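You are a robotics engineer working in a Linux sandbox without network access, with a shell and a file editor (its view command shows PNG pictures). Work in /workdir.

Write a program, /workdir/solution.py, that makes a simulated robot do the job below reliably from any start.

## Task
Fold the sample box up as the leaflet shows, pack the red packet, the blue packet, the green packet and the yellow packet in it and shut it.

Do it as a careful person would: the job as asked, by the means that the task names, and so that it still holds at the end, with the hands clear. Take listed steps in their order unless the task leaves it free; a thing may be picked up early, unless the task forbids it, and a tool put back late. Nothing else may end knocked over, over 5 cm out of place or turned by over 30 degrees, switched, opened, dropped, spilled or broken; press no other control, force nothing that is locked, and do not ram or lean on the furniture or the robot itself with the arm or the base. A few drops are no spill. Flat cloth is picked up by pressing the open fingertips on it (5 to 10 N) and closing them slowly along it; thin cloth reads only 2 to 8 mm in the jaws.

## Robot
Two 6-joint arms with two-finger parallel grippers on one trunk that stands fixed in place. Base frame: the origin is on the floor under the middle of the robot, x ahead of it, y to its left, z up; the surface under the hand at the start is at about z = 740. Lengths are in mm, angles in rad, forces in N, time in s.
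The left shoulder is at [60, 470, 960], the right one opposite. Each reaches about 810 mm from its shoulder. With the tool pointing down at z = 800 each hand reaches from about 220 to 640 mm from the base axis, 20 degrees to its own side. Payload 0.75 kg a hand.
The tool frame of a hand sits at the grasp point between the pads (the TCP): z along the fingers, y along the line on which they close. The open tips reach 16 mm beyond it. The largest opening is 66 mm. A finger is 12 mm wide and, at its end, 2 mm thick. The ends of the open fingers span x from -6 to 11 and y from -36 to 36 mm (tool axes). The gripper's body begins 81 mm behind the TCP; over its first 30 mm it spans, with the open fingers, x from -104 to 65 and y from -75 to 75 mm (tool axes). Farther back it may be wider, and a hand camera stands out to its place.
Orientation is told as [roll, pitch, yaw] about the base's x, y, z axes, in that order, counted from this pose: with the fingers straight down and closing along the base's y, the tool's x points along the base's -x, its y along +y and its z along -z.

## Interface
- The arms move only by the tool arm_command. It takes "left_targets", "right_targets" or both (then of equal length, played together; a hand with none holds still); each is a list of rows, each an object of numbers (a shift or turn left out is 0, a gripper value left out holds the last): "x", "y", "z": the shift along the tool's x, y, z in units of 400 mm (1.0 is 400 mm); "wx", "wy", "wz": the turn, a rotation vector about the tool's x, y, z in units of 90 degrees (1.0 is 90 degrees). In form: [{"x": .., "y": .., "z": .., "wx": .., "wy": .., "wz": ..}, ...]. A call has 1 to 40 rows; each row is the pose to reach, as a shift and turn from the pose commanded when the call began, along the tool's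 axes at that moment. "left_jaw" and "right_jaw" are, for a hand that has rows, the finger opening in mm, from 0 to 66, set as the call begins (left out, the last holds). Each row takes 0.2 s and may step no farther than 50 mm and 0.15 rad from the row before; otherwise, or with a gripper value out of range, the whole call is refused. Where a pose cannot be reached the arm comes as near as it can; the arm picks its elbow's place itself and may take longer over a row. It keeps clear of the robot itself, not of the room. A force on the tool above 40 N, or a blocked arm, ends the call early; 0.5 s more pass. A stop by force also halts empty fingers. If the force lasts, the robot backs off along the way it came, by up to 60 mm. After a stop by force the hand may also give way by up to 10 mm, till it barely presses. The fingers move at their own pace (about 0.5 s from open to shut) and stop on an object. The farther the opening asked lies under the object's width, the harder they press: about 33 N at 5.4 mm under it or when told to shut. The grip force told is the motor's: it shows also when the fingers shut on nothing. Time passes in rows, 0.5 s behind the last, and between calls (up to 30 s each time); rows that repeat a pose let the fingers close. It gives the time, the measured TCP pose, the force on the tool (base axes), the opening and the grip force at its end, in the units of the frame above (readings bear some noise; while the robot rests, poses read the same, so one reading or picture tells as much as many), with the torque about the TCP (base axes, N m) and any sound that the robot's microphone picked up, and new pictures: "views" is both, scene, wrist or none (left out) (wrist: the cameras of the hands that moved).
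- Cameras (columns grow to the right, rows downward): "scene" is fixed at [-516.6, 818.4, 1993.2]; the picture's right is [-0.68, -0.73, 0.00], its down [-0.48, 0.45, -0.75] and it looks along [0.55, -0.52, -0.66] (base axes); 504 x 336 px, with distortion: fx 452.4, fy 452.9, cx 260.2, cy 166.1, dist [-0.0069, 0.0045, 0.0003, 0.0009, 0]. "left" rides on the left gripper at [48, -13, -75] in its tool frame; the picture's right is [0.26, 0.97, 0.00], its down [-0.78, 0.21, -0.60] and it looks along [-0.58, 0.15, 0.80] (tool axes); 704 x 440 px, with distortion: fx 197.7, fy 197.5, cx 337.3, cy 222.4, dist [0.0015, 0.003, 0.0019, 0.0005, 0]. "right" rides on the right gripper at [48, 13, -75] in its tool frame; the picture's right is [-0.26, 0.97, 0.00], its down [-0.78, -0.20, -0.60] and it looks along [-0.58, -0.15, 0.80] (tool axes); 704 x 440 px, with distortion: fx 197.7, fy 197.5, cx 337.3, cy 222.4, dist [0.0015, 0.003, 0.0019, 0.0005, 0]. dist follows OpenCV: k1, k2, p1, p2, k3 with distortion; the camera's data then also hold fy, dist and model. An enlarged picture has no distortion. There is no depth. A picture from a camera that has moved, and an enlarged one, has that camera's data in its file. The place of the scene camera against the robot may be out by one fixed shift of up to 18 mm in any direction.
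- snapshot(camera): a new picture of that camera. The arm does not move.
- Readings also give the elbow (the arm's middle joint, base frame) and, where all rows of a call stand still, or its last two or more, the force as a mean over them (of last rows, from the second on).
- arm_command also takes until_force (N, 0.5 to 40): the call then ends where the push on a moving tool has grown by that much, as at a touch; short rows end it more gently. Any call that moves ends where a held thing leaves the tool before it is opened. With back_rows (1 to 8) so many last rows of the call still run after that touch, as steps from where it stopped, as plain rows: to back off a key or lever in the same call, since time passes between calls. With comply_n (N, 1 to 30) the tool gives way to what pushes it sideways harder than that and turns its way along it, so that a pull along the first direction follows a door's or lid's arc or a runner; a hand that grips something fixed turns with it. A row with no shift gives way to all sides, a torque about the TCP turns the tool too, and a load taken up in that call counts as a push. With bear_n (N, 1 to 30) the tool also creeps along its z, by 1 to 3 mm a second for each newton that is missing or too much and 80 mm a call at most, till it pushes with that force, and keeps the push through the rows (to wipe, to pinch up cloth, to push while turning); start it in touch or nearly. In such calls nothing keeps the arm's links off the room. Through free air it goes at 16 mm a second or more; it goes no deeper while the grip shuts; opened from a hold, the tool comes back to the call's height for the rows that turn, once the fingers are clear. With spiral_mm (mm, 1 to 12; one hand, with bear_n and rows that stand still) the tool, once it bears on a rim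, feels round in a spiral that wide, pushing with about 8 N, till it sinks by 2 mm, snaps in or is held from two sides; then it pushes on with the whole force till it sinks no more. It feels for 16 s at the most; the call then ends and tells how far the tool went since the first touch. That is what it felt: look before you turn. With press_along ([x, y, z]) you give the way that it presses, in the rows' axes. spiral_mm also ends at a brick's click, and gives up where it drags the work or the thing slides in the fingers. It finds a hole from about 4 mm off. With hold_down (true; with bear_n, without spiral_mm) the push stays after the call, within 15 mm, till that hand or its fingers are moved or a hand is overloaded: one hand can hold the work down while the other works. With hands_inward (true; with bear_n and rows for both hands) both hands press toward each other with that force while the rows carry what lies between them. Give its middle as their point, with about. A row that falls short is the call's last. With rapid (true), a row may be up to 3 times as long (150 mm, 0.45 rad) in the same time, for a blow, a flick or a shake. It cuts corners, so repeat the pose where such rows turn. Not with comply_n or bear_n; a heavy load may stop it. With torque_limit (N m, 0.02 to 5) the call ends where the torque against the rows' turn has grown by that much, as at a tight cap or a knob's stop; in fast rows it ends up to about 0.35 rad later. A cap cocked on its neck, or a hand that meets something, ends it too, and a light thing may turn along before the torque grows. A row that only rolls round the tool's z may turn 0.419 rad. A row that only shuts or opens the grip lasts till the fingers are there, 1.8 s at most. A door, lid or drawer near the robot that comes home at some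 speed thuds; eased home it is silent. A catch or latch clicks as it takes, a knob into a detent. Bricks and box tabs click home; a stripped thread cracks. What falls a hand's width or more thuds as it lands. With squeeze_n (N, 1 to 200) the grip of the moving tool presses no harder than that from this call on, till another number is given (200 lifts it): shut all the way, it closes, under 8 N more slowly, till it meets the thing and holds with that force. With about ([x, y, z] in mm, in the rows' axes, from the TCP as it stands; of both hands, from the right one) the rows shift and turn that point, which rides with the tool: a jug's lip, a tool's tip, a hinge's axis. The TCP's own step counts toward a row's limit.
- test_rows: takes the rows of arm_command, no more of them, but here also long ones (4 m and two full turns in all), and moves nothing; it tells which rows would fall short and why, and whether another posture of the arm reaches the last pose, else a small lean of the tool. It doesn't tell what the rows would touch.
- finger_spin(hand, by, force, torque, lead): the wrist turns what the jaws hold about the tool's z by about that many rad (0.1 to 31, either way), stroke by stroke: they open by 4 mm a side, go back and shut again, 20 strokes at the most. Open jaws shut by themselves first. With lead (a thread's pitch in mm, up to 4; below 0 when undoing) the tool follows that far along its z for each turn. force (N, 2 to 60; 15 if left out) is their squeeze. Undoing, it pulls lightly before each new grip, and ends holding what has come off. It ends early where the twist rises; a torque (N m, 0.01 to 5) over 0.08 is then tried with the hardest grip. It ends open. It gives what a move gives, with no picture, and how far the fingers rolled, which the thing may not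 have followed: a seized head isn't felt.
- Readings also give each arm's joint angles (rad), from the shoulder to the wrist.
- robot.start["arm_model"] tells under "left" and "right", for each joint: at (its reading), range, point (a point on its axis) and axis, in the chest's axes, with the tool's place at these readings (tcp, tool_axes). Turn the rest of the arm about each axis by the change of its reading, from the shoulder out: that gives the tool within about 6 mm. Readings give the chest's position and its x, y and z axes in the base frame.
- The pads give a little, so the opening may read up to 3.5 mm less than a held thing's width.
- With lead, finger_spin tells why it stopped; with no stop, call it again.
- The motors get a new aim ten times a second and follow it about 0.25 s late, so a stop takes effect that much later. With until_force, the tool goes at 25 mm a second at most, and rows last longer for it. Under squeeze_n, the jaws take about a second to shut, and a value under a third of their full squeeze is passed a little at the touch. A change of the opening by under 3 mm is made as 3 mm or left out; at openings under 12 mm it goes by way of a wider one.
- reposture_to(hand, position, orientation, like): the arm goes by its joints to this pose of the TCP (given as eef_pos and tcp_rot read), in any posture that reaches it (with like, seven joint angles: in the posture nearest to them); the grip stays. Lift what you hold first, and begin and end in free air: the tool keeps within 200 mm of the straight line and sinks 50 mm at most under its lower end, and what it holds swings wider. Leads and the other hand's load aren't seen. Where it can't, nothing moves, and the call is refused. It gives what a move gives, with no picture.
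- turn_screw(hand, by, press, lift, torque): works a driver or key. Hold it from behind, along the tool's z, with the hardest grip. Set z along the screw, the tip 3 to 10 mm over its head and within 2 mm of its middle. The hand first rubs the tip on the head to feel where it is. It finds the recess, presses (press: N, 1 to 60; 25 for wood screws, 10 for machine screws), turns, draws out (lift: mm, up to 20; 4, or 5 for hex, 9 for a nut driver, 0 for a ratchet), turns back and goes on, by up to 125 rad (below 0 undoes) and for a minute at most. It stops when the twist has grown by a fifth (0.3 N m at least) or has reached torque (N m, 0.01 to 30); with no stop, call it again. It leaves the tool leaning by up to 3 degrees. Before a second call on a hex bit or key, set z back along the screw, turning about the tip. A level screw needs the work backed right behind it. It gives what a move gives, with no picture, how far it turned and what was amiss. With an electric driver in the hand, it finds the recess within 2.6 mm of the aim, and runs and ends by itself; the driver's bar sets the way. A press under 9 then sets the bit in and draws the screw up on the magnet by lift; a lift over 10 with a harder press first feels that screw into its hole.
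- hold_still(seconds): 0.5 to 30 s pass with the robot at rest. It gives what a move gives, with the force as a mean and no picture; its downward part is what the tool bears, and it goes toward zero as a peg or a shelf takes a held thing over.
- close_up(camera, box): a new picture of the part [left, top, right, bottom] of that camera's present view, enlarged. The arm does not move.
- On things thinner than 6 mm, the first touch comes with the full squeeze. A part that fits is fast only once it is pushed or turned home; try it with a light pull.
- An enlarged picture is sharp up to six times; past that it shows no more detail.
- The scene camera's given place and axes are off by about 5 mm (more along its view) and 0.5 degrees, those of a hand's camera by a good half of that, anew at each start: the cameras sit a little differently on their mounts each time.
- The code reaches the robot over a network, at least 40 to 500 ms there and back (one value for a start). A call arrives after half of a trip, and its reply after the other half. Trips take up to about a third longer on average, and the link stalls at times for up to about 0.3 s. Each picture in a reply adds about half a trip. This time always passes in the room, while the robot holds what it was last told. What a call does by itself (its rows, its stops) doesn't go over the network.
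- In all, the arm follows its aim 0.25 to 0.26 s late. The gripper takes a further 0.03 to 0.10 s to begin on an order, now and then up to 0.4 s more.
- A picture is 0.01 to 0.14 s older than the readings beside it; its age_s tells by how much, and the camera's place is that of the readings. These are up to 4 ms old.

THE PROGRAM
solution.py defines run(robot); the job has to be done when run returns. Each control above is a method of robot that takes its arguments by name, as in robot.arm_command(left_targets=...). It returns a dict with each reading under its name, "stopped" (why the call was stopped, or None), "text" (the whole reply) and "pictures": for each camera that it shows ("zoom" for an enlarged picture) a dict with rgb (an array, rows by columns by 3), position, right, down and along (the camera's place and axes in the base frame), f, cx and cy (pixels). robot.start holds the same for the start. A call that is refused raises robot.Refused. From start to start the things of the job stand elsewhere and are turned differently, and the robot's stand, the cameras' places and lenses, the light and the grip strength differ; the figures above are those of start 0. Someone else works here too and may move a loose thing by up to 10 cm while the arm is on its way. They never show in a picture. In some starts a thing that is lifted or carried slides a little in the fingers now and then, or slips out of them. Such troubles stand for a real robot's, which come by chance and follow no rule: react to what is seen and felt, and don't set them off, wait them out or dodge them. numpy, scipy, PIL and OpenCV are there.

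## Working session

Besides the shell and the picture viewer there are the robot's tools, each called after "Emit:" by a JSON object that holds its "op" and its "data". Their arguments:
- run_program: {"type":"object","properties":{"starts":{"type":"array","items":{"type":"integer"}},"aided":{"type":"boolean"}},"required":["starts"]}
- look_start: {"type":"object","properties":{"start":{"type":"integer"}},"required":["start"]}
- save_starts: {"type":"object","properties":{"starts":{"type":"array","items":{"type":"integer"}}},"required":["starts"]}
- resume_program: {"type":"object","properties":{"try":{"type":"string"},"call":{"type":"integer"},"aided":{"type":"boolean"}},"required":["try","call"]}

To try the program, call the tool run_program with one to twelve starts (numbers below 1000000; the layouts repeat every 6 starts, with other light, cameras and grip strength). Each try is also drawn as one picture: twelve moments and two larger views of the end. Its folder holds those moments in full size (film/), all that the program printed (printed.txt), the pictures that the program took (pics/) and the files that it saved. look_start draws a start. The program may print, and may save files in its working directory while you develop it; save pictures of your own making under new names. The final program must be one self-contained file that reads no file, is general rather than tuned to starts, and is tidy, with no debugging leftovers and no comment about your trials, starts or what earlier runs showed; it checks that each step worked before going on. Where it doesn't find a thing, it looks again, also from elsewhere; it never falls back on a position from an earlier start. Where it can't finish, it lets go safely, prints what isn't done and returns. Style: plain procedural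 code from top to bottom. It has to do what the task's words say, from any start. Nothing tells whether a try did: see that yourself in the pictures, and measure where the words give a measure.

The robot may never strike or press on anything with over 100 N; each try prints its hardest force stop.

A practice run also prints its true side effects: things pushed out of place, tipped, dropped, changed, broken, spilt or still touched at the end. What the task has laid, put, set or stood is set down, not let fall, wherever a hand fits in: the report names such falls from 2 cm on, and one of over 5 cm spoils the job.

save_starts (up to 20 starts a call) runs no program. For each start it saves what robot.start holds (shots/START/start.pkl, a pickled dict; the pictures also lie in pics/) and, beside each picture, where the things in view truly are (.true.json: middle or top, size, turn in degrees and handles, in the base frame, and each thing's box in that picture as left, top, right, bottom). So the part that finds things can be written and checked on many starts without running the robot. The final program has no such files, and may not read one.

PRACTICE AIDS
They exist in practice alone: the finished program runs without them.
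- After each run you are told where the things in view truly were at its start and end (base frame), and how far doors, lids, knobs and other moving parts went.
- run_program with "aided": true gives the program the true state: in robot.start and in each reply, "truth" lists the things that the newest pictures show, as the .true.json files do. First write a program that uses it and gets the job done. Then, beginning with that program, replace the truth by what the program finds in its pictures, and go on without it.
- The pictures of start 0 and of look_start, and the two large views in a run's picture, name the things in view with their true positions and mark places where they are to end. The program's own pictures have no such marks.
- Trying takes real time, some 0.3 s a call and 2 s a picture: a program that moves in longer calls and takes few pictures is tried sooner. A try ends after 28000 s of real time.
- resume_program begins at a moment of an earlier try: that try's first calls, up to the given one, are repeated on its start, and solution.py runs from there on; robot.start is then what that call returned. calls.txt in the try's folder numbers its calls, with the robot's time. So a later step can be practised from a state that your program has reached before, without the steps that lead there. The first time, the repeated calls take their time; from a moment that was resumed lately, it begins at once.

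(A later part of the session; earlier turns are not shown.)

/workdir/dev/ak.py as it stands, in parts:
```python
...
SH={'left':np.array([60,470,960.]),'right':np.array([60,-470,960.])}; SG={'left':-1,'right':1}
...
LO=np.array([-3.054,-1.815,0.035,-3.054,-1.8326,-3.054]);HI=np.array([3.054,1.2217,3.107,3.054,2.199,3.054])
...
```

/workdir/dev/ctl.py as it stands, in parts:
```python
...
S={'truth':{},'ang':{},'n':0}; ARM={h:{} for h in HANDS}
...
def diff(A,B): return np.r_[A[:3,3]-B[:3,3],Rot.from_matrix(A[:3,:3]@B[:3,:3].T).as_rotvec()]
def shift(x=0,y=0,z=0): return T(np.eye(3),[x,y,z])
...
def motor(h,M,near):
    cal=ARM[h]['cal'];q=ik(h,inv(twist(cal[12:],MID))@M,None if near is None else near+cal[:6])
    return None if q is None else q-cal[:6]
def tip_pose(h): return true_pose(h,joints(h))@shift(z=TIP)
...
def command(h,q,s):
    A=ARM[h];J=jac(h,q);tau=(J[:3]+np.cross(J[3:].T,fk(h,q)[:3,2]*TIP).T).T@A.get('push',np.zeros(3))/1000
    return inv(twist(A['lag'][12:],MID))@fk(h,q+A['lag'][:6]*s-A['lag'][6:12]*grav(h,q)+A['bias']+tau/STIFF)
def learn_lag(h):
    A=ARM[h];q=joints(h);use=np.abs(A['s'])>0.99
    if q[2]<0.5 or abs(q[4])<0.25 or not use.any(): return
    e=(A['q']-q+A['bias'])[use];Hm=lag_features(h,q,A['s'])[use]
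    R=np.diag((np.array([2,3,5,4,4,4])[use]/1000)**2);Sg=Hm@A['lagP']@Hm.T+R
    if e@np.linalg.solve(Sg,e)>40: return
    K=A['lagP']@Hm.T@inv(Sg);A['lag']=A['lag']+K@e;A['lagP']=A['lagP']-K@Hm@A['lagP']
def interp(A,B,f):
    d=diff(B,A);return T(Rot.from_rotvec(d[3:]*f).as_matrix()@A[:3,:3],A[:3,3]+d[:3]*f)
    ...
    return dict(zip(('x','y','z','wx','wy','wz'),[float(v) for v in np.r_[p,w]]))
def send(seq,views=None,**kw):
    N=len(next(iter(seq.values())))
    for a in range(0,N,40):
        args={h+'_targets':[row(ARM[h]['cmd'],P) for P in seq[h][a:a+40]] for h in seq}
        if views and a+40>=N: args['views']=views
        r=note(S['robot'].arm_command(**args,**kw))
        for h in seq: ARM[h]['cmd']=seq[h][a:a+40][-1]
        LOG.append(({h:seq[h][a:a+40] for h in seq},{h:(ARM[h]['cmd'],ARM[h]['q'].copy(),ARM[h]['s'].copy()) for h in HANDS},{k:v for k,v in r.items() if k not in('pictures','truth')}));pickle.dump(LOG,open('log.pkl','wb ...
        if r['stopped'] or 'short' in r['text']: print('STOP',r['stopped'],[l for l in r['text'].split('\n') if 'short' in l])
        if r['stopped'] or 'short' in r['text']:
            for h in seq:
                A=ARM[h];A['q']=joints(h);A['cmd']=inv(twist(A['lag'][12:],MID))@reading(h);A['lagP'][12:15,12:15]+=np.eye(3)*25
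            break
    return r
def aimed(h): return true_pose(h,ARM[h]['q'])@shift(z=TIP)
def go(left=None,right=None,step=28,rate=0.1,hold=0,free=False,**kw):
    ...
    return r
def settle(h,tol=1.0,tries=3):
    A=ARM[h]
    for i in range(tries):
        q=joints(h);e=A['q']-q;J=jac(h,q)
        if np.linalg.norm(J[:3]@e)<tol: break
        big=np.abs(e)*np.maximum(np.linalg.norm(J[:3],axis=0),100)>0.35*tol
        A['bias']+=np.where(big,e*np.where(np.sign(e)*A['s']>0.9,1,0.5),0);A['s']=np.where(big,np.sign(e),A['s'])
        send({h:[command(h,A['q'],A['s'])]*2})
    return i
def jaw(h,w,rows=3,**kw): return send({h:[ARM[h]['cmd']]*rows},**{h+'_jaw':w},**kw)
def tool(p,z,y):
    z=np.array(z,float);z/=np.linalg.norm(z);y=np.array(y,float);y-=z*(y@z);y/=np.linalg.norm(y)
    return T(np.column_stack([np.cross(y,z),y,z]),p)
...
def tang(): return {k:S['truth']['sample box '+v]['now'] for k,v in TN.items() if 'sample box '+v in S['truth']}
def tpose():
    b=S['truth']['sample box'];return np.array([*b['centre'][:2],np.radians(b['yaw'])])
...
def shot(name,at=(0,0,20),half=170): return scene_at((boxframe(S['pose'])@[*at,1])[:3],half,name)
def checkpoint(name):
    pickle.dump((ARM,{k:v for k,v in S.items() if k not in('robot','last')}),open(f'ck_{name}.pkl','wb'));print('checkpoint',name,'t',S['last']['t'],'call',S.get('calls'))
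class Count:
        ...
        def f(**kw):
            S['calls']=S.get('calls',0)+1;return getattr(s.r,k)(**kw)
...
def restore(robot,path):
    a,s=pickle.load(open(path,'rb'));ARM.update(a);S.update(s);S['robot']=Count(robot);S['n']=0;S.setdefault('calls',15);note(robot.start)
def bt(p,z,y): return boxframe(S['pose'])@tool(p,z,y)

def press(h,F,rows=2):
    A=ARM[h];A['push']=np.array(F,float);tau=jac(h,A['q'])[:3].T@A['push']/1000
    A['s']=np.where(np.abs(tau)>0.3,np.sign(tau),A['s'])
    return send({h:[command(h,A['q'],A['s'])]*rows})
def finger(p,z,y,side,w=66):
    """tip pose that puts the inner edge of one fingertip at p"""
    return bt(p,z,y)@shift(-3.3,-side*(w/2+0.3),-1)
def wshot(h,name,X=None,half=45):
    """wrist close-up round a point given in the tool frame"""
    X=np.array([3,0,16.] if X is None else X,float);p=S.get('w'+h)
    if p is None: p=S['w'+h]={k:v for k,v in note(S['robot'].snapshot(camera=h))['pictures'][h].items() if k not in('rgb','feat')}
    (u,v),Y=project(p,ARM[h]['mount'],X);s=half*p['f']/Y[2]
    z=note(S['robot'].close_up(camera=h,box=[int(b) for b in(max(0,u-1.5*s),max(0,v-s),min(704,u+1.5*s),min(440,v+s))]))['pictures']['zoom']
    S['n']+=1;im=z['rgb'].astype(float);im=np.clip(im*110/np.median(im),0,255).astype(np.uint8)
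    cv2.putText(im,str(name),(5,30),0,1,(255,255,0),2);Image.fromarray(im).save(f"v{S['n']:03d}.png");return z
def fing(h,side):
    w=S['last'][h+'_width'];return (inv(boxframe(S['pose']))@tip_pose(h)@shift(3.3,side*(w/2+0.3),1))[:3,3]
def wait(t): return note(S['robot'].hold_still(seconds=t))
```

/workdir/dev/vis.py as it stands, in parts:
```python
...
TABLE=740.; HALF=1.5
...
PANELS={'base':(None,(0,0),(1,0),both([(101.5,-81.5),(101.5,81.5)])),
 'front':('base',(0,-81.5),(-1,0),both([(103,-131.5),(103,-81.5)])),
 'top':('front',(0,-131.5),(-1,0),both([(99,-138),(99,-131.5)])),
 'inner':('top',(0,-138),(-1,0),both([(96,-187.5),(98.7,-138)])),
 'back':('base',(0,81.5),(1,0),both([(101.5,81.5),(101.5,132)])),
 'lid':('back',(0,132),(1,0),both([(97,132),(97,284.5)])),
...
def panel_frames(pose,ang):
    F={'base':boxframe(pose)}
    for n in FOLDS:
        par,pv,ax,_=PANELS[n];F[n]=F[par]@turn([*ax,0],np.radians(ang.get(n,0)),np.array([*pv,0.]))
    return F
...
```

```bash
cd /workdir; cat > solution.py <<'E'
import sys; sys.path.insert(0,'/workdir/dev')
from ctl import *
def run(robot):
    restore(robot,'/workdir/runs/012_start2/ck_cal.pkl')
    H=lambda z:bt((-40,20,z),(0,-0.6,-1),(1,0,0))
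    jaw('left',66,rows=1);jaw('right',0,rows=1)
    go(left=H(40),free=True,hold=1);go(left=H(5),step=8,hold=1)
    press('left',(-2,0,-16))
    P=lambda x,z:bt((x,-55,z),(0,0,-1),(1,0,0))
    def st(t):
        b=S['truth']['sample box']['centre'];th=np.radians(tang()['side-']);f=fing('right',1);d=f[[0,2]]-[-101.5+b[0]-459,0]
        print(t,tang().get('side-'),b,'r,n',np.array([-d[0]*np.cos(th)+d[1]*np.sin(th),d[0]*np.sin(th)+d[1]*np.cos(th)]),'y',f[1].round(1),'F',S['last']['right_force'],S['last']['t'])
    go(right=P(-158,60),free=True);go(right=P(-158,8),step=15,free=True)
    go(right=P(-158,-0.5),step=3);press('right',(0,0,-2));st('down');checkpoint('side')
    ARM['right']['push']=np.array([7,0,-1.]);go(right=P(-152,-0.5),step=2,hold=1);st('in');wshot('right','in',(3,0,16),20)
    arc=lambda th,r:P(-101.5-r*np.cos(np.radians(th)),r*np.sin(np.radians(th)))
    for th in(5,10,15,20,25,30,40,50,60):
        t=np.radians(th);ARM['right']['push']=6*np.array([np.cos(t),0,-np.sin(t)])+2*np.array([np.sin(t),0,np.cos(t)]);go(right=arc(th,51),step=2);st(f'arc {th}')
        if th in(10,20,40): wshot('right',th,(3,0,16),20)
    ARM['right']['push']=np.zeros(3)
    go(right=P(-160,45),step=5,hold=1);st('rel');wait(5);st('5s');checkpoint('up')
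E
```

```text
(no output)
```

Emit:
{"op": "resume_program", "data": {"try": "runs/012_start2", "call": 15, "aided": true}}

```text
start 2: the program ran to its end; ended at 102 s after 26 calls; force stops 0; side effects: sample box is still touched; picture: runs/021_start2/film.png
truly, at the start (base frame, mm): sample box middle [459.0, 32.0, 741.0], turned 0.0 degrees; red packet middle [394.0, -263.0, 753.0], turned 4.0 degrees; sample box inside top [459.0, 34.0, 743.0], turned 0.0 degrees; blue packet middle [415.0, -341.0, 753.0], turned -5.0 degrees; green packet middle [582.0, -241.0, 753.0], turned 7.0 degrees; yellow packet middle [524.0, -324.0, 753.0], turned 4.0 degrees; sample box left side middle [333.0, 32.0, 741.0], turned to 0.0 degrees (shut 90.0, open 0.0); sample box left front ear middle [333.0, -76.0, 741.0], turned to -0.0 degrees (shut 90.0, open 0.0); sample box left back ear middle [333.0, 138.0, 741.0], turned to 0.0 degrees (shut 90.0, open 0.0); sample box front wall middle [460.0, -75.0, 741.0], turned to -0.0 degrees (shut 90.0, open 0.0); sample box wall top middle [460.0, -103.0, 741.0], turned to -0.0 degrees (shut 90.0, open 0.0); sample box back wall middle [459.0, 139.0, 741.0], turned to -0.0 degrees (shut 90.0, open 0.0); sample box inner wall middle [460.0, -131.0, 741.0], turned to -0.0 degrees (shut 90.0, open 0.0); sample box right side middle [586.0, 32.0, 741.0], turned to 0.0 degrees (shut 90.0, open 0.0); sample box left lid wing middle [343.0, 243.0, 741.0], turned to 0.0 degrees (shut 90.0, open 0.0); sample box right front ear middle [586.0, -75.0, 741.0], turned to -0.0 degrees (shut 90.0, open 0.0)
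truly, at the end (base frame, mm): sample box middle [460.0, 33.0, 741.0], turned 1.0 degrees; red packet middle [394.0, -263.0, 753.0], turned 4.0 degrees; sample box inside top [460.0, 34.0, 743.0], turned 1.0 degrees; blue packet middle [415.0, -341.0, 753.0], turned -5.0 degrees; green packet middle [582.0, -241.0, 753.0], turned 7.0 degrees; yellow packet middle [524.0, -324.0, 753.0], turned 4.0 degrees; sample box left front ear middle [335.0, -77.0, 742.0], turned to 0.0 degrees (shut 90.0, open 0.0); sample box left side middle [334.0, 31.0, 742.0], turned to 0.3 degrees (shut 90.0, open 0.0); sample box back wall middle [459.0, 139.0, 741.0], turned to 0.0 degrees (shut 90.0, open 0.0); sample box left back ear middle [332.0, 137.0, 742.0], turned to 0.0 degrees (shut 90.0, open 0.0); sample box front wall middle [462.0, -74.0, 742.0], turned to 0.0 degrees (shut 90.0, open 0.0); sample box wall top middle [462.0, -102.0, 742.0], turned to -0.0 degrees (shut 90.0, open 0.0); sample box right side middle [587.0, 34.0, 742.0], turned to 0.0 degrees (shut 90.0, open 0.0); sample box right back ear middle [585.0, 141.0, 742.0], turned to 0.0 degrees (shut 90.0, open 0.0); sample box lid middle [457.0, 241.0, 742.0], turned to -0.0 degrees (shut 90.0, open 0.0); sample box inner wall middle [463.0, -130.0, 742.0], turned to -0.0 degrees (shut 90.0, open 0.0)
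truly, parts that move: sample box left side turns from 90 (shut) to 0 (open) degrees: 0 at the start, 0 to 6.8 on the way, 0.3 at the end; sample box left front ear turns from 90 (shut) to 0 (open) degrees: -0 at the start, -0 to -0 on the way, 0 at the end; sample box left back ear turns from 90 (shut) to 0 (open) degrees: 0 at the start, 0 to 0 on the way, 0 at the end; sample box front wall turns from 90 (shut) to 0 (open) degrees: -0 at the start, -0 to -0 on the way, 0 at the end; sample box wall top turns from 90 (shut) to 0 (open) degrees: -0 at the start, -0 to -0 on the way, -0 at the end; sample box back wall turns from 90 (shut) to 0 (open) degrees: -0 at the start, -0 to -0 on the way, 0 at the end; sample box inner wall turns from 90 (shut) to 0 (open) degrees: -0 at the start, -0 to -0 on the way, -0 at the end; sample box right side turns from 90 (shut) to 0 (open) degrees: 0 at the start, 0 to 0 on the way, 0 at the end
down 0.0 [459.0, 32.0, 741.0] r,n [56.1 -2.4] y -52.6 F [1.0, 1.3, 5.9] 76.7
checkpoint side t 76.7 call 24
in -0.0 [460.0, 32.0, 741.0] r,n [50.7 -2. ] y -55.0 F [-13.7, -5.9, 3.2] 78.2
arc 5 2.2 [460.0, 33.0, 741.0] r,n [50.3 -2.1] y -55.0 F [-6.9, 2.8, -4.1] 80.5
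arc 10 6.7 [461.0, 33.0, 741.0] r,n [50.9 -2.3] y -55.2 F [-7.2, 0.6, -3.7] 81.9
arc 15 0.3 [461.0, 33.0, 741.0] r,n [21.3 12.8] y -65.6 F [0.0, -0.7, -3.2] 83.8
arc 20 0.3 [461.0, 33.0, 741.0] r,n [21.  18.4] y -65.2 F [-0.3, 0.5, -3.8] 85.2
arc 25 0.3 [461.0, 33.0, 741.0] r,n [21.2 19.8] y -65.4 F [-0.7, -0.8, -2.5] 87.1
arc 30 0.3 [461.0, 33.0, 741.0] r,n [20.8 22.3] y -65.4 F [-0.7, -0.7, -1.5] 88.4
arc 40 0.3 [461.0, 33.0, 741.0] r,n [17.7 29.5] y -65.6 F [-0.9, -0.7, -1.9] 90.2
arc 50 0.3 [460.0, 33.0, 741.0] r,n [14.  33.5] y -65.1 F [-0.7, -1.1, -2.1] 92.5
arc 60 0.3 [460.0, 33.0, 741.0] r,n [ 8.6 39.3] y -63.9 F [-5.4, -5.5, 0.8] 94.3
rel 0.3 [460.0, 33.0, 741.0] r,n [58.8 42.6] y -53.4 F [3.2, 6.6, -2.5] 96.6
5s 0.3 [460.0, 33.0, 741.0] r,n [59.3 43. ] y -53.6 F [1.5, 4.0, -1.1] 102.3
checkpoint up t 102.3 call 41
```

```bash
cd /workdir; cat > solution.py <<'E'
import sys; sys.path.insert(0,'/workdir/dev')
from ctl import *
def run(robot):
    restore(robot,'/workdir/runs/021_start2/ck_side.pkl')
    for N,w in((7,0),(7,66),(3.5,66),(13,66)):
        P=lambda x,z:finger((x-(2 if w==0 else 0),-55,z),(0.1 if w else 0,0,-1),(-1,0,0),1,w)
        def st(t):
            b=S['truth']['sample box']['centre'];th=np.radians(tang()['side-']);f=fing('right',1);d=f[[0,2]]-[-101.5+b[0]-459,0]
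            rn=np.array([-d[0]*np.cos(th)+d[1]*np.sin(th),d[0]*np.sin(th)+d[1]*np.cos(th)]);print(t,tang().get('side-'),'r,n',rn,'F',S['last']['right_force']);return rn
        ARM['right']['push']=np.zeros(3);go(right=P(-158,15),step=10);jaw('right',w);go(right=P(-158,8),step=10)
        go(right=P(-158,-1.5),step=3);press('right',(0,0,-2));print('N',N,'w',w)
        ARM['right']['push']=np.array([N,0,-1.]);go(right=P(-151,-1.5),step=2,hold=1);st('in')
        arc=lambda th,r:P(-101.5-r*np.cos(np.radians(th)),r*np.sin(np.radians(th))-1.5)
        for th in np.arange(2,40,1.5):
            t=np.radians(th);ARM['right']['push']=N*np.array([np.cos(t),0,-np.sin(t)])+1*np.array([np.sin(t),0,np.cos(t)]);go(right=arc(th,50),step=2)
            if st(f'arc {th}')[0]<44: break
        ARM['right']['push']=np.zeros(3);go(right=P(-160,35),step=10);st('rel')
E
```

```text
(no output)
```

Emit:
{"op": "resume_program", "data": {"try": "runs/021_start2", "call": 24, "aided": true}}

```text
start 2: the program crashed; ended at 145 s after 55 calls; force stops 0; side effects: sample box is still touched; picture: runs/022_start2/film.png
truly, at the start (base frame, mm): sample box middle [459.0, 32.0, 741.0], turned 0.0 degrees; red packet middle [394.0, -263.0, 753.0], turned 4.0 degrees; sample box inside top [459.0, 34.0, 743.0], turned 0.0 degrees; blue packet middle [415.0, -341.0, 753.0], turned -5.0 degrees; green packet middle [582.0, -241.0, 753.0], turned 7.0 degrees; yellow packet middle [524.0, -324.0, 753.0], turned 4.0 degrees; sample box left side middle [333.0, 32.0, 741.0], turned to 0.0 degrees (shut 90.0, open 0.0); sample box left front ear middle [333.0, -76.0, 741.0], turned to -0.0 degrees (shut 90.0, open 0.0); sample box left back ear middle [333.0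, 138.0, 741.0], turned to 0.0 degrees (shut 90.0, open 0.0); sample box front wall middle [460.0, -75.0, 741.0], turned to -0.0 degrees (shut 90.0, open 0.0); sample box wall top middle [460.0, -103.0, 741.0], turned to -0.0 degrees (shut 90.0, open 0.0); sample box back wall middle [459.0, 139.0, 741.0], turned to -0.0 degrees (shut 90.0, open 0.0); sample box inner wall middle [460.0, -131.0, 741.0], turned to -0.0 degrees (shut 90.0, open 0.0); sample box right side middle [586.0, 32.0, 741.0], turned to 0.0 degrees (shut 90.0, open 0.0); sample box left lid wing middle [343.0, 243.0, 741.0], turned to 0.0 degrees (shut 90.0, open 0.0); sample box right front ear middle [586.0, -75.0, 741.0], turned to -0.0 degrees (shut 90.0, open 0.0)
truly, at the end (base frame, mm): sample box middle [462.0, 34.0, 741.0], turned 2.0 degrees; red packet middle [394.0, -263.0, 753.0], turned 4.0 degrees; sample box inside top [462.0, 35.0, 743.0], turned 2.0 degrees; blue packet middle [415.0, -341.0, 753.0], turned -5.0 degrees; green packet middle [582.0, -241.0, 753.0], turned 7.0 degrees; yellow packet middle [524.0, -324.0, 753.0], turned 4.0 degrees; sample box left side middle [335.0, 30.0, 742.0], turned to 2.2 degrees (shut 90.0, open 0.0); sample box left front ear middle [339.0, -78.0, 742.0], turned to 0.0 degrees (shut 90.0, open 0.0); sample box back wall middle [459.0, 140.0, 742.0], turned to 0.0 degrees (shut 90.0, open 0.0); sample box left back ear middle [332.0, 136.0, 742.0], turned to 0.0 degrees (shut 90.0, open 0.0); sample box front wall middle [465.0, -73.0, 742.0], turned to 0.0 degrees (shut 90.0, open 0.0); sample box wall top middle [466.0, -102.0, 742.0], turned to -0.0 degrees (shut 90.0, open 0.0); sample box right side middle [589.0, 37.0, 742.0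], turned to 0.0 degrees (shut 90.0, open 0.0); sample box inner wall middle [467.0, -129.0, 742.0], turned to -0.0 degrees (shut 90.0, open 0.0); sample box right back ear middle [585.0, 143.0, 742.0], turned to 0.0 degrees (shut 90.0, open 0.0); sample box lid middle [456.0, 242.0, 742.0], turned to -0.0 degrees (shut 90.0, open 0.0)
truly, parts that move: sample box left side turns from 90 (shut) to 0 (open) degrees: 0 at the start, 0 to 14.9 on the way, 2.2 at the end; sample box left front ear turns from 90 (shut) to 0 (open) degrees: -0 at the start, -0 to -0 on the way, 0 at the end; sample box left back ear turns from 90 (shut) to 0 (open) degrees: 0 at the start, 0 to 0 on the way, 0 at the end; sample box front wall turns from 90 (shut) to 0 (open) degrees: -0 at the start, -0 to -0 on the way, 0 at the end; sample box wall top turns from 90 (shut) to 0 (open) degrees: -0 at the start, -0 to -0 on the way, -0 at the end; sample box back wall turns from 90 (shut) to 0 (open) degrees: -0 at the start, -0 to -0 on the way, 0 at the end; sample box inner wall turns from 90 (shut) to 0 (open) degrees: -0 at the start, -0 to -0 on the way, -0 at the end; sample box right side turns from 90 (shut) to 0 (open) degrees: 0 at the start, 0 to 0 on the way, 0 at the end
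.2 r,n [50.5 -1. ] F [-7.4, 3.7, -4.2]
arc 9.5 0.7 r,n [19.4  7.1] F [0.2, 0.2, -1.9]
rel 0.7 r,n [60.4 33. ] F [3.9, 6.1, -2.6]
N 7 w 66
in 0.3 r,n [48.3 -2. ] F [-12.4, -8.0, 3.6]
arc 2.0 0.4 r,n [48.3 -2.2] F [-7.8, 0.6, -3.1]
arc 3.5 1.8 r,n [48.2 -2.4] F [-7.0, -0.1, -2.9]
arc 5.0 2.3 r,n [48.3 -2.2] F [-8.8, 2.0, -3.4]
arc 6.5 3.2 r,n [49.1 -2.5] F [-6.2, 4.7, -3.9]
arc 8.0 3.6 r,n [49.  -2.5] F [-6.8, 3.5, -4.3]
arc 9.5 4.9 r,n [48.8 -2.2] F [-7.0, 2.3, -3.9]
arc 11.0 6.2 r,n [48.9 -2.2] F [-6.7, 1.7, -4.8]
arc 12.5 6.7 r,n [48.9 -2.1] F [-7.2, 3.2, -4.7]
arc 14.0 7.8 r,n [48.6 -2.2] F [-5.9, 3.8, -5.7]
arc 15.5 8.9 r,n [48.5 -2.4] F [-6.1, 3.3, -5.0]
arc 17.0 10.8 r,n [48.4 -2.2] F [-5.6, 3.5, -5.9]
arc 18.5 11.9 r,n [48.4 -1.9] F [-7.0, 3.7, -5.9]
arc 20.0 12.3 r,n [48.3 -1.9] F [-6.3, 3.2, -5.5]
arc 21.5 13.8 r,n [48.4 -2. ] F [-6.1, 4.0, -6.5]
arc 23.0 14.7 r,n [48.5 -1.8] F [-6.3, 1.3, -6.4]
arc 24.5 14.9 r,n [48.5 -1.6] F [-5.8, 2.6, -5.3]
arc 26.0 0.0 r,n [19.2 17.2] F [1.2, -1.0, -2.3]
rel 0.0 r,n [63.6 34.1] F [2.9, 6.7, -2.6]
N 3.5 w 66
in -0.0 r,n [48.2 -1.1] F [-7.6, -7.1, 3.6]
arc 2.0 0.5 r,n [48.6 -1.2] F [-2.3, 0.9, -1.9]
arc 3.5 1.0 r,n [48.3 -1.2] F [-3.0, 1.7, -3.6]
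arc 5.0 1.6 r,n [48.4 -1.2] F [-2.5, 1.9, -4.1]
arc 6.5 3.8 r,n [48.6 -0.8] F [-2.2, 2.4, -4.1]
arc 8.0 2.2 r,n [38.   4.5] F [-0.6, -0.1, -3.5]
rel 2.2 r,n [61.7 30. ] F [3.9, 5.7, -2.6]
N 13 w 66
Traceback (most recent call last):
  File "solution.py", line 12, in run
    ARM['right']['push']=np.array([N,0,-1.]);go(right=P(-151,-1.5),step=2,hold=1);st('in')
                                             ~~^^^^^^^^^^^^^^^^^^^^^^^^^^^^^^^^^^
  File "/workdir/dev/ctl.py", line 93, in go
    r=send(seq,**kw)
  File "/workdir/dev/ctl.py", line 68, in send
    r=note(S['robot'].arm_command(**args,**kw))
           ~~~~~~~~~~~~~~~~~~~~~~^^^^^^^^^^^^^
  File "/workdir/dev/ctl.py", line 168, in f
    S['calls']=S.get('calls',0)+1;return getattr(s.r,k)(**kw)
                                         ~~~~~~~~~~~~~~^^^^^^
Refused: row 1 steps farther than a row can; nothing moved
```

```bash
cd /workdir
cat > solution.py <<'E'
import sys; sys.path.insert(0,'/workdir/dev')
from ctl import *
def run(robot):
    restore(robot,'/workdir/runs/012_start2/ck_cal.pkl')
    def P(a,z=1.5,w=66,x=-88):
        a=np.radians(a);return finger((x,-60,z+2),(-np.sin(a),0.4,-np.cos(a)),(-np.cos(a),0,np.sin(a)),-1,w)
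    def st(t): print(t,tang().get('side-'),S['truth']['sample box']['centre'],'out',fing('right',1),'in',fing('right',-1),'F',S['last']['right_force'],S['last']['right_width'],S['last']['right_grip_force'],S['last']['t'])
    go(right=P(-2.6,60),free=True);go(right=P(-2.6,8),step=15,free=True);st('R above')
    go(right=P(-2.6),step=3);press('right',(0,0,-12));st('down')
    jaw('right',48,rows=1,squeeze_n=5);st('squeeze');w=S['last']['right_width']
    ARM['right']['push']=np.array([0,0,-16])
    for a,n in((2,5),(2,9),(7,9),(7,12),(14,12),(20,12),(27,12),(35,12),(42,12)):
        go(right=P(a,w=w,x=-151.7+w),rate=0.06,hold=0,squeeze_n=n);st(f'rot {a} {n}')
    jaw('right',66,rows=4);st('open');ARM['right']['push']=np.zeros(3)
    go(right=shift(z=30)@P(42,w=w,x=-151.7+w),step=10);st('rel');wait(5);st('5s');checkpoint('side');shot('end',(-100,0,20),130)
E
```

```text
(no output)
```

Emit:
{"op": "resume_program", "data": {"try": "runs/012_start2", "call": 15, "aided": true}}

```text
start 2: the program ran to its end; ended at 95 s after 19 calls; force stops 0; side effects: none; picture: runs/023_start2/film.png
truly, at the start (base frame, mm): sample box middle [459.0, 32.0, 741.0], turned 0.0 degrees; red packet middle [394.0, -263.0, 753.0], turned 4.0 degrees; sample box inside top [459.0, 34.0, 743.0], turned 0.0 degrees; blue packet middle [415.0, -341.0, 753.0], turned -5.0 degrees; green packet middle [582.0, -241.0, 753.0], turned 7.0 degrees; yellow packet middle [524.0, -324.0, 753.0], turned 4.0 degrees; sample box left side middle [333.0, 32.0, 741.0], turned to 0.0 degrees (shut 90.0, open 0.0); sample box left front ear middle [333.0, -76.0, 741.0], turned to -0.0 degrees (shut 90.0, open 0.0); sample box left back ear middle [333.0, 138.0, 741.0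], turned to 0.0 degrees (shut 90.0, open 0.0); sample box front wall middle [460.0, -75.0, 741.0], turned to -0.0 degrees (shut 90.0, open 0.0); sample box wall top middle [460.0, -103.0, 741.0], turned to -0.0 degrees (shut 90.0, open 0.0); sample box back wall middle [459.0, 139.0, 741.0], turned to -0.0 degrees (shut 90.0, open 0.0); sample box inner wall middle [460.0, -131.0, 741.0], turned to -0.0 degrees (shut 90.0, open 0.0); sample box right side middle [586.0, 32.0, 741.0], turned to 0.0 degrees (shut 90.0, open 0.0); sample box left lid wing middle [343.0, 243.0, 741.0], turned to 0.0 degrees (shut 90.0, open 0.0); sample box right front ear middle [586.0, -75.0, 741.0], turned to -0.0 degrees (shut 90.0, open 0.0)
truly, at the end (base frame, mm): sample box middle [458.0, 32.0, 742.0], turned 0.0 degrees; red packet middle [394.0, -263.0, 753.0], turned 4.0 degrees; sample box inside top [458.0, 33.0, 743.0], turned 0.0 degrees; blue packet middle [415.0, -341.0, 753.0], turned -5.0 degrees; green packet middle [582.0, -241.0, 753.0], turned 7.0 degrees; yellow packet middle [524.0, -324.0, 753.0], turned 4.0 degrees; sample box left front ear middle [332.0, -76.0, 743.0], turned to 0.0 degrees (shut 90.0, open 0.0); sample box left side middle [331.0, 32.0, 743.0], turned to 4.0 degrees (shut 90.0, open 0.0); sample box front wall middle [458.0, -75.0, 742.0], turned to 0.0 degrees (shut 90.0, open 0.0); sample box wall top middle [458.0, -103.0, 742.0], turned to -0.0 degrees (shut 90.0, open 0.0); sample box inner wall middle [458.0, -131.0, 742.0], turned to -0.0 degrees (shut 90.0, open 0.0); sample box left back ear middle [332.0, 138.0, 743.0], turned to 0.0 degrees (shut 90.0, open 0.0); sample box back wall middle [458.0, 139.0, 742.0], turned to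 -0.0 degrees (shut 90.0, open 0.0); sample box right front ear middle [585.0, -76.0, 742.0], turned to 0.0 degrees (shut 90.0, open 0.0); sample box right side middle [585.0, 32.0, 742.0], turned to 0.0 degrees (shut 90.0, open 0.0); sample box lid flap middle [458.0, 337.0, 741.0], turned to 0.0 degrees (shut 90.0, open 0.0)
truly, parts that move: sample box left side turns from 90 (shut) to 0 (open) degrees: 0 at the start, 0 to 18.7 on the way, 4 at the end; sample box left front ear turns from 90 (shut) to 0 (open) degrees: -0 at the start, -0 to -0 on the way, 0 at the end; sample box left back ear turns from 90 (shut) to 0 (open) degrees: 0 at the start, 0 to 0 on the way, 0 at the end; sample box front wall turns from 90 (shut) to 0 (open) degrees: -0 at the start, -0 to -0 on the way, 0 at the end; sample box wall top turns from 90 (shut) to 0 (open) degrees: -0 at the start, -0 to -0 on the way, -0 at the end; sample box back wall turns from 90 (shut) to 0 (open) degrees: -0 at the start, -0 to -0 on the way, -0 at the end; sample box inner wall turns from 90 (shut) to 0 (open) degrees: -0 at the start, -0 to -0 on the way, -0 at the end; sample box right side turns from 90 (shut) to 0 (open) degrees: 0 at the start, 0 to 0 on the way, 0 at the end
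R above 0.0 [459.0, 32.0, 741.0] out [-153.4  -60.6    8. ] in [-86.9 -61.   11. ] F [-0.3, 0.7, 1.0] 66.0 0.1 64.6
down 0.0 [459.0, 32.0, 742.0] out [-155.   -60.6    0.4] in [-88.4 -60.7   3.1] F [1.5, 0.9, 15.3] 66.0 0.1 67.1
squeeze 0.0 [457.0, 31.0, 742.0] out [-153.4  -60.6    0.4] in [-92.4 -60.5   2.8] F [-1.5, -3.2, 16.5] 60.5 4.4 72.8
rot 2 5 5.5 [457.0, 32.0, 741.0] out [-153.1  -60.3    5.1] in [-92.2 -60.1   2.8] F [-6.3, -5.8, 17.9] 60.3 4.3 74.0
rot 2 9 5.7 [457.0, 32.0, 741.0] out [-152.8  -60.5    5.3] in [-92.3 -60.2   2.7] F [-5.1, -5.5, 17.1] 60.0 9.4 75.5
rot 7 9 11.3 [457.0, 32.0, 741.0] out [-152.2  -60.3   10.4] in [-92.2 -59.9   3.1] F [-4.4, -5.1, 17.9] 59.8 8.8 76.6
rot 7 12 11.4 [457.0, 32.0, 741.0] out [-152.3  -60.4   10.5] in [-92.3 -60.    3. ] F [-4.3, -4.5, 17.1] 59.8 12.1 77.6
rot 14 12 18.7 [457.0, 32.0, 741.0] out [-150.2  -60.3   17.1] in [-95.2 -59.3   3.2] F [-6.1, -3.5, 18.1] 56.1 10.0 79.5
rot 20 12 4.0 [457.0, 32.0, 742.0] out [-142.7  -59.5   20. ] in [-97.6 -59.2   3.6] F [-2.5, -2.0, 13.9] 47.4 0.0 81.1
rot 27 12 4.0 [457.0, 32.0, 742.0] out [-140.1  -59.4   25.5] in [-97.3 -59.2   3.8] F [-2.4, -1.9, 12.8] 47.4 0.0 82.5
rot 35 12 4.0 [457.0, 32.0, 742.0] out [-135.8  -59.2   31.2] in [-97.1 -59.1   4.1] F [-3.2, -3.7, 14.9] 46.7 0.0 83.9
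rot 42 12 4.0 [457.0, 32.0, 742.0] out [-132.3  -59.3   35.9] in [-96.9 -59.1   4.2] F [-3.0, -2.2, 12.9] 46.9 0.0 85.2
open 4.0 [457.0, 32.0, 742.0] out [-141.9  -58.3   47.1] in [-95.4 -58.    3.9] F [-8.1, -7.0, 19.3] 62.8 0.0 87.0
rel 4.0 [458.0, 32.0, 742.0] out [-140.9  -58.    73.3] in [-91.7 -57.8  28.4] F [5.9, 5.6, -3.5] 66.0 0.0 88.3
5s 4.0 [458.0, 32.0, 742.0] out [-140.5  -58.6   74.1] in [-91.3 -58.4  29.2] F [5.5, 4.8, -2.6] 66.0 0.1 94.1
checkpoint side t 94.1 call 32
```

```bash
cd /workdir; python3 - <<'E'
s=open('solution.py').read()
s=s.replace("np.array([0,0,-16])","np.array([0,0,-25])").replace("((2,5),(2,9),(7,9),(7,12),(14,12),(20,12),(27,12),(35,12),(42,12))","((2,5),(7,10),(14,10),(20,10),(27,10),(35,10),(42,10))")
open('solution.py','w').write(s)
E
```

```text
(no output)
```

Emit:
{"op": "resume_program", "data": {"try": "runs/012_start2", "call": 15, "aided": true}}

```text
start 2: the program crashed; ended at 89 s after 14 calls; force stops 0; side effects: sample box is still touched; picture: runs/024_start2/film.png
truly, at the start (base frame, mm): sample box middle [459.0, 32.0, 741.0], turned 0.0 degrees; red packet middle [394.0, -263.0, 753.0], turned 4.0 degrees; sample box inside top [459.0, 34.0, 743.0], turned 0.0 degrees; blue packet middle [415.0, -341.0, 753.0], turned -5.0 degrees; green packet middle [582.0, -241.0, 753.0], turned 7.0 degrees; yellow packet middle [524.0, -324.0, 753.0], turned 4.0 degrees; sample box left side middle [333.0, 32.0, 741.0], turned to 0.0 degrees (shut 90.0, open 0.0); sample box left front ear middle [333.0, -76.0, 741.0], turned to -0.0 degrees (shut 90.0, open 0.0); sample box left back ear middle [333.0, 138.0, 741.0], turned to 0.0 degrees (shut 90.0, open 0.0); sample box front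 wall middle [460.0, -75.0, 741.0], turned to -0.0 degrees (shut 90.0, open 0.0); sample box wall top middle [460.0, -103.0, 741.0], turned to -0.0 degrees (shut 90.0, open 0.0); sample box back wall middle [459.0, 139.0, 741.0], turned to -0.0 degrees (shut 90.0, open 0.0); sample box inner wall middle [460.0, -131.0, 741.0], turned to -0.0 degrees (shut 90.0, open 0.0); sample box right side middle [586.0, 32.0, 741.0], turned to 0.0 degrees (shut 90.0, open 0.0); sample box left lid wing middle [343.0, 243.0, 741.0], turned to 0.0 degrees (shut 90.0, open 0.0); sample box right front ear middle [586.0, -75.0, 741.0], turned to -0.0 degrees (shut 90.0, open 0.0)
truly, at the end (base frame, mm): sample box middle [457.0, 31.0, 742.0], turned 0.0 degrees; red packet middle [394.0, -263.0, 753.0], turned 4.0 degrees; sample box inside top [457.0, 33.0, 743.0], turned 0.0 degrees; blue packet middle [415.0, -341.0, 753.0], turned -5.0 degrees; green packet middle [582.0, -241.0, 753.0], turned 7.0 degrees; yellow packet middle [524.0, -324.0, 753.0], turned 4.0 degrees; sample box left front ear middle [330.0, -76.0, 742.0], turned to 0.0 degrees (shut 90.0, open 0.0); sample box left side middle [330.0, 32.0, 742.0], turned to 0.1 degrees (shut 90.0, open 0.0); sample box front wall middle [457.0, -76.0, 742.0], turned to 0.0 degrees (shut 90.0, open 0.0); sample box wall top middle [456.0, -104.0, 742.0], turned to -0.0 degrees (shut 90.0, open 0.0); sample box inner wall middle [456.0, -132.0, 742.0], turned to -0.0 degrees (shut 90.0, open 0.0); sample box left back ear middle [331.0, 138.0, 742.0], turned to 0.0 degrees (shut 90.0, open 0.0); sample box back wall middle [457.0, 138.0, 742.0], turned to -0.0 degrees (shut 90.0, open 0.0); sample box right front ear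 middle [583.0, -77.0, 742.0], turned to 0.0 degrees (shut 90.0, open 0.0); sample box right side middle [584.0, 31.0, 742.0], turned to 0.0 degrees (shut 90.0, open 0.0); sample box left lid wing middle [341.0, 243.0, 742.0], turned to 0.0 degrees (shut 90.0, open 0.0)
truly, parts that move: sample box left side turns from 90 (shut) to 0 (open) degrees: 0 at the start, 0 to 11.1 on the way, 0.1 at the end; sample box left front ear turns from 90 (shut) to 0 (open) degrees: -0 at the start, -0 to -0 on the way, 0 at the end; sample box left back ear turns from 90 (shut) to 0 (open) degrees: 0 at the start, 0 to 0 on the way, 0 at the end; sample box front wall turns from 90 (shut) to 0 (open) degrees: -0 at the start, -0 to -0 on the way, 0 at the end; sample box wall top turns from 90 (shut) to 0 (open) degrees: -0 at the start, -0 to -0 on the way, -0 at the end; sample box back wall turns from 90 (shut) to 0 (open) degrees: -0 at the start, -0 to -0 on the way, -0 at the end; sample box inner wall turns from 90 (shut) to 0 (open) degrees: -0 at the start, -0 to -0 on the way, -0 at the end; sample box right side turns from 90 (shut) to 0 (open) degrees: 0 at the start, 0 to 0 on the way, 0 at the end
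R above 0.0 [459.0, 32.0, 741.0] out [-153.7  -60.7    7.4] in [-87.2 -61.   10.4] F [-0.5, 0.5, 1.0] 66.0 0.1 64.6
down 0.0 [459.0, 32.0, 741.0] out [-154.9  -60.4    0.4] in [-88.6 -60.5   3.1] F [1.1, -1.6, 14.6] 65.8 0.1 67.1
squeeze -0.0 [457.0, 31.0, 742.0] out [-153.2  -60.4    0.4] in [-92.2 -60.3   2.9] F [0.3, -1.4, 15.9] 60.5 5.4 72.8
rot 2 5 5.2 [457.0, 31.0, 741.0] out [-153.   -60.4    5. ] in [-91.9 -60.3   2.9] F [-5.8, -5.2, 23.4] 60.5 5.2 74.0
rot 7 10 11.1 [457.0, 32.0, 741.0] out [-152.   -60.5   10.3] in [-91.9 -60.3   3.1] F [-5.0, -4.6, 22.9] 60.0 8.7 75.2
rot 14 10 0.1 [457.0, 31.0, 742.0] out [-139.9  -60.8   14.6] in [-92.8 -60.4   3.4] F [-0.4, -0.8, 19.7] 47.8 0.0 77.0
rot 20 10 0.1 [457.0, 31.0, 742.0] out [-138.   -60.3   19.4] in [-92.5 -60.4   3.6] F [0.2, 0.5, 18.7] 47.6 0.0 78.2
rot 27 10 0.1 [457.0, 31.0, 742.0] out [-135.   -60.6   24.8] in [-92.4 -60.6   3.8] F [-0.9, -1.5, 19.5] 46.9 0.1 79.5
rot 35 10 0.1 [457.0, 31.0, 742.0] out [-130.9  -60.5   30.7] in [-92.1 -60.5   4.1] F [-0.5, -0.5, 20.1] 46.5 0.0 80.9
rot 42 10 0.1 [457.0, 31.0, 742.0] out [-126.9  -60.1   35. ] in [-91.9 -60.5   4.2] F [-0.7, -0.3, 20.0] 46.0 0.1 82.2
open 0.1 [457.0, 31.0, 742.0] out [-137.7  -60.3   46.2] in [-91.5 -60.4   4.1] F [1.6, -0.5, 26.5] 61.9 0.1 88.6
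Traceback (most recent call last):
  File "solution.py", line 15, in run
    go(right=shift(z=30)@P(42,w=w,x=-151.7+w),step=10);st('rel');wait(5);st('5s');checkpoint('side');shot('end',(-100,0,20),130)
    ~~^^^^^^^^^^^^^^^^^^^^^^^^^^^^^^^^^^^^^^^^^^^^^^^^
  File "/workdir/dev/ctl.py", line 93, in go
    r=send(seq,**kw)
  File "/workdir/dev/ctl.py", line 68, in send
    r=note(S['robot'].arm_command(**args,**kw))
           ~~~~~~~~~~~~~~~~~~~~~~^^^^^^^^^^^^^
  File "/workdir/dev/ctl.py", line 168, in f
    S['calls']=S.get('calls',0)+1;return getattr(s.r,k)(**kw)
                                         ~~~~~~~~~~~~~~^^^^^^
Refused: row 1 steps farther than a row can; nothing moved
```

```bash
cd /workdir; python3 - <<'E'
s=open('dev/ctl.py').read()
a=s.index("def go(");b=s.index("def settle(")
s=s[:a]+'''def go(left=None,right=None,step=28,rate=0.1,hold=0,free=False,push=None,**kw):
    paths={h:(p if isinstance(p,list) else [p]) for h,p in(('left',left),('right',right)) if p is not None}
    n=max(len(p) for p in paths.values());seq={h:[] for h in paths};prev={h:aimed(h) for h in paths}
    for i in range(n):
        nx={h:p[min(i,len(p)-1)] for h,p in paths.items()};D=[diff(nx[h],prev[h]) for h in paths]
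        k=max(1,*[int(np.ceil(max(np.linalg.norm(d[:3])/step,np.linalg.norm(d[3:])/rate)-1e-6)) for d in D])
        for h in paths:
            A=ARM[h];F0=A.get('push',np.zeros(3));F1=F0
            if push is not None and h in push: F1=np.atleast_2d(push[h]);F1=F1[min(i,len(F1)-1)]
            for j in range(k):
                M=interp(prev[h],nx[h],(j+1)/k);q=motor(h,M@shift(z=-TIP),A['q']);A['push']=F0+(F1-F0)*(j+1)/k
                if q is None or (q<LO).any() or (q>HI).any(): raise RuntimeError(f'out of reach {h} {M[:3,3]} {q}')
                dq=q-A['q'];A['s']=np.clip(A['s']+dq/0.002,-1,1);A['bias']*=np.exp(-np.abs(dq).max()/0.3);A['q']=q
                seq[h].append(command(h,q,A['s']))
        prev=nx
    for h in paths: seq[h]+=[seq[h][-1]]*hold
    r=send(seq,**kw)
    if free and not r['stopped']:
        for h in paths: learn_lag(h)
    return r
'''+s[b:]
s=s.replace("""def send(seq,views=None,**kw):
    N=len(next(iter(seq.values())))
""","""def send(seq,views=None,**kw):
    fine={h:[] for h in seq};prev={h:ARM[h]['cmd'] for h in seq}
    for i in range(len(next(iter(seq.values())))):
        D=[diff(seq[h][i],prev[h]) for h in seq];k=max(int(max(np.linalg.norm(d[:3])/46,np.linalg.norm(d[3:])/0.14))+1 for d in D)
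        for h in seq: fine[h]+=[interp(prev[h],seq[h][i],(j+1)/k) for j in range(k)];prev[h]=seq[h][i]
    seq=fine;N=len(next(iter(seq.values())))
""")
open('dev/ctl.py','w').write(s)
E
cat > dev/ops.py <<'E'
from ctl import *
import itertools
rad=np.radians
def hinge(n,ang=None):
    """origin, along, outward and upward directions of the crease of a panel"""
    par,pv,ax,_=PANELS[n];F=panel_frames(S['pose'],S['ang'] if ang is None else ang)[par]
    u=F[:3,:3]@[*ax,0];up=F[:3,2];return (F@[*pv,0,1])[:3],u,np.cross(up,u),up
BODY=np.array([[x,y,z,1] for x in(-104,65) for y in(-75,75) for z in(-97,-127)]+[[0,0,-216,1]])
def cost(h,poses,q=None):
    q=ARM[h]['q'] if q is None else q;c=0;travel=0
    for i,P in enumerate(poses):
        n=motor(h,P@shift(z=-TIP),q)
        if n is None: return 1e9
        m=np.minimum(n-LO,HI-n).min();B=BODY@P.T
        if m<0.04 or B[:,2].min()<TABLE+8 or ((B[:,0]<185)&(B[:,2]<850)).any(): return 1e9
        if i and np.abs(n-q).max()>0.9: return 1e9
        c=max(c,max(0,0.9-n[2])*4+max(0,0.45-abs(n[4]))*8+max(0,0.2-m)*5+max(0,abs(n[3])-1.5));q=n
    return c
def best(make,*options):
    top=(1e8,None)
    for o in itertools.product(*options):
        h,poses,extra=make(*o);c=cost(h,poses)+extra
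        if c<top[0]: top=(c,o)
    print('best',top);return top[1]
def rail(h,z,e):
    """the finger line along +-e with the camera towards the shoulder; returns the sign"""
    return 1 if np.cross(e,z)@(SH[h]-[*S['pose'][:2],960])>0 else -1
def straddle_pose(h,n,s,lean,a,w=66,back=13,lift=0):
    c,u,o,up=hinge(n);a=rad(a);e=o*np.cos(a)+up*np.sin(a);z0=o*np.sin(a)-up*np.cos(a)
    away=np.sign(u@(c-SH[h]));z=z0*np.cos(rad(lean))+u*away*np.sin(rad(lean));k=rail(h,-up,o)
    return tool(c-u*away*s-o*back+up*(HALF+lift),z,k*e)@shift(-9 if lean>3 else -3,k*(w/2+0.3),-1)
def straddle(h,n,N,P,top=42):
    s,lean=best(lambda s,l:(h,[straddle_pose(h,n,s,l,a) for a in(0,top/2,top)],l/40+s/200),(0,30,60),range(0,56,5))
    Q=lambda a,**k:straddle_pose(h,n,s,lean,a,**k);down=np.array([0,0,-1.])
    go(**{h:Q(-2.6,lift=60)},free=True,**{h+'_jaw':66});go(**{h:Q(-2.6,lift=8)},step=15,free=True)
    go(**{h:Q(-2.6)},step=3);press(h,12*down)
    jaw(h,48,rows=1,squeeze_n=5);w=S['last'][h+'_width'];st(h,'squeeze')
    R=lambda a:Q(a,w=w,back=w-50.2)
    go(**{h:R(2)},push={h:P*down},rate=.04);st(h,'2')
    for a in(7,12,17,23,30,top):
        go(**{h:R(a)},rate=0.06,squeeze_n=N);st(h,a)
        if S['last'][h+'_grip_force']<2: break
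    go(**{h:R(a)},push={h:5*down});jaw(h,66,rows=2)
    go(**{h:shift(z=35)@R(a)},push={h:0*down},step=10);st(h,'released')
    return a==top
def pinch_pose(h,n,s,lean,th,r=18,k=None):
    c,u,o,up=hinge(n);t=rad(th);d=o*np.cos(t)+up*np.sin(t);e=o*np.sin(t)-up*np.cos(t)
    away=np.sign(u@(c-SH[h]));z=-d*np.cos(rad(lean))+u*away*np.sin(rad(lean));k=k or rail(h,-up,o)
    return tool(c-u*away*s+d*r,z,k*e)@shift(-3,0,0)
def pinch_fold(h,n,a0,a1,N=20):
    s,lean=best(lambda s,l:(h,[pinch_pose(h,n,s,l,a) for a in(a0,90,a1)],l/40+s/200),(0,30,55),range(0,56,5))
    Q=lambda a,**k:pinch_pose(h,n,s,lean,a,**k)
    go(**{h:shift(z=55)@Q(a0)},free=True,**{h+'_jaw':66});go(**{h:Q(a0)},step=10,free=True);st(h,'around')
    jaw(h,0,rows=1,squeeze_n=N);st(h,'pinched')
    go(**{h:[Q(a) for a in np.linspace(a0,a1,10)]},rate=0.08,hold=1);st(h,'bent')
    return Q
def st(h,t):
    b=S['truth']['sample box'];L=S['last']
    print(t,' '.join(f"{k}={v:.1f}" for k,v in tang().items() if abs(v)>0.9),b['centre'],b['yaw'],b['tilt'],'err',diff(tip_pose(h),aimed(h))[:3],'F',L[h+'_force'],L[h+'_width'],L[h+'_grip_force'],'t',L['t'],*[l for l in L['text'].split('\n') if 'sound' in l])
E
cat > solution.py <<'E'
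import sys; sys.path.insert(0,'/workdir/dev')
from ops import *
def run(robot):
    restore(robot,'/workdir/runs/012_start2/ck_cal.pkl')
    h='right';n='side-'
    straddle(h,n,14,26);S['pose']=tpose();checkpoint('straddled')
    Q=pinch_fold(h,n,65,80);shot('bent',(-100,0,20),130)
    for a,t in((80,0),(95,0),(95,10),(110,0)):
        jaw(h,0,rows=1);go(**{h:Q(a)},rate=.08,hold=1);st(h,f'at {a}')
        if t: wait(t);st(h,'held')
        jaw(h,50);st(h,'open');wait(5);st(h,'5s')
    wait(30);st(h,'30s');checkpoint('up')
E
```

```text
(no output)
```

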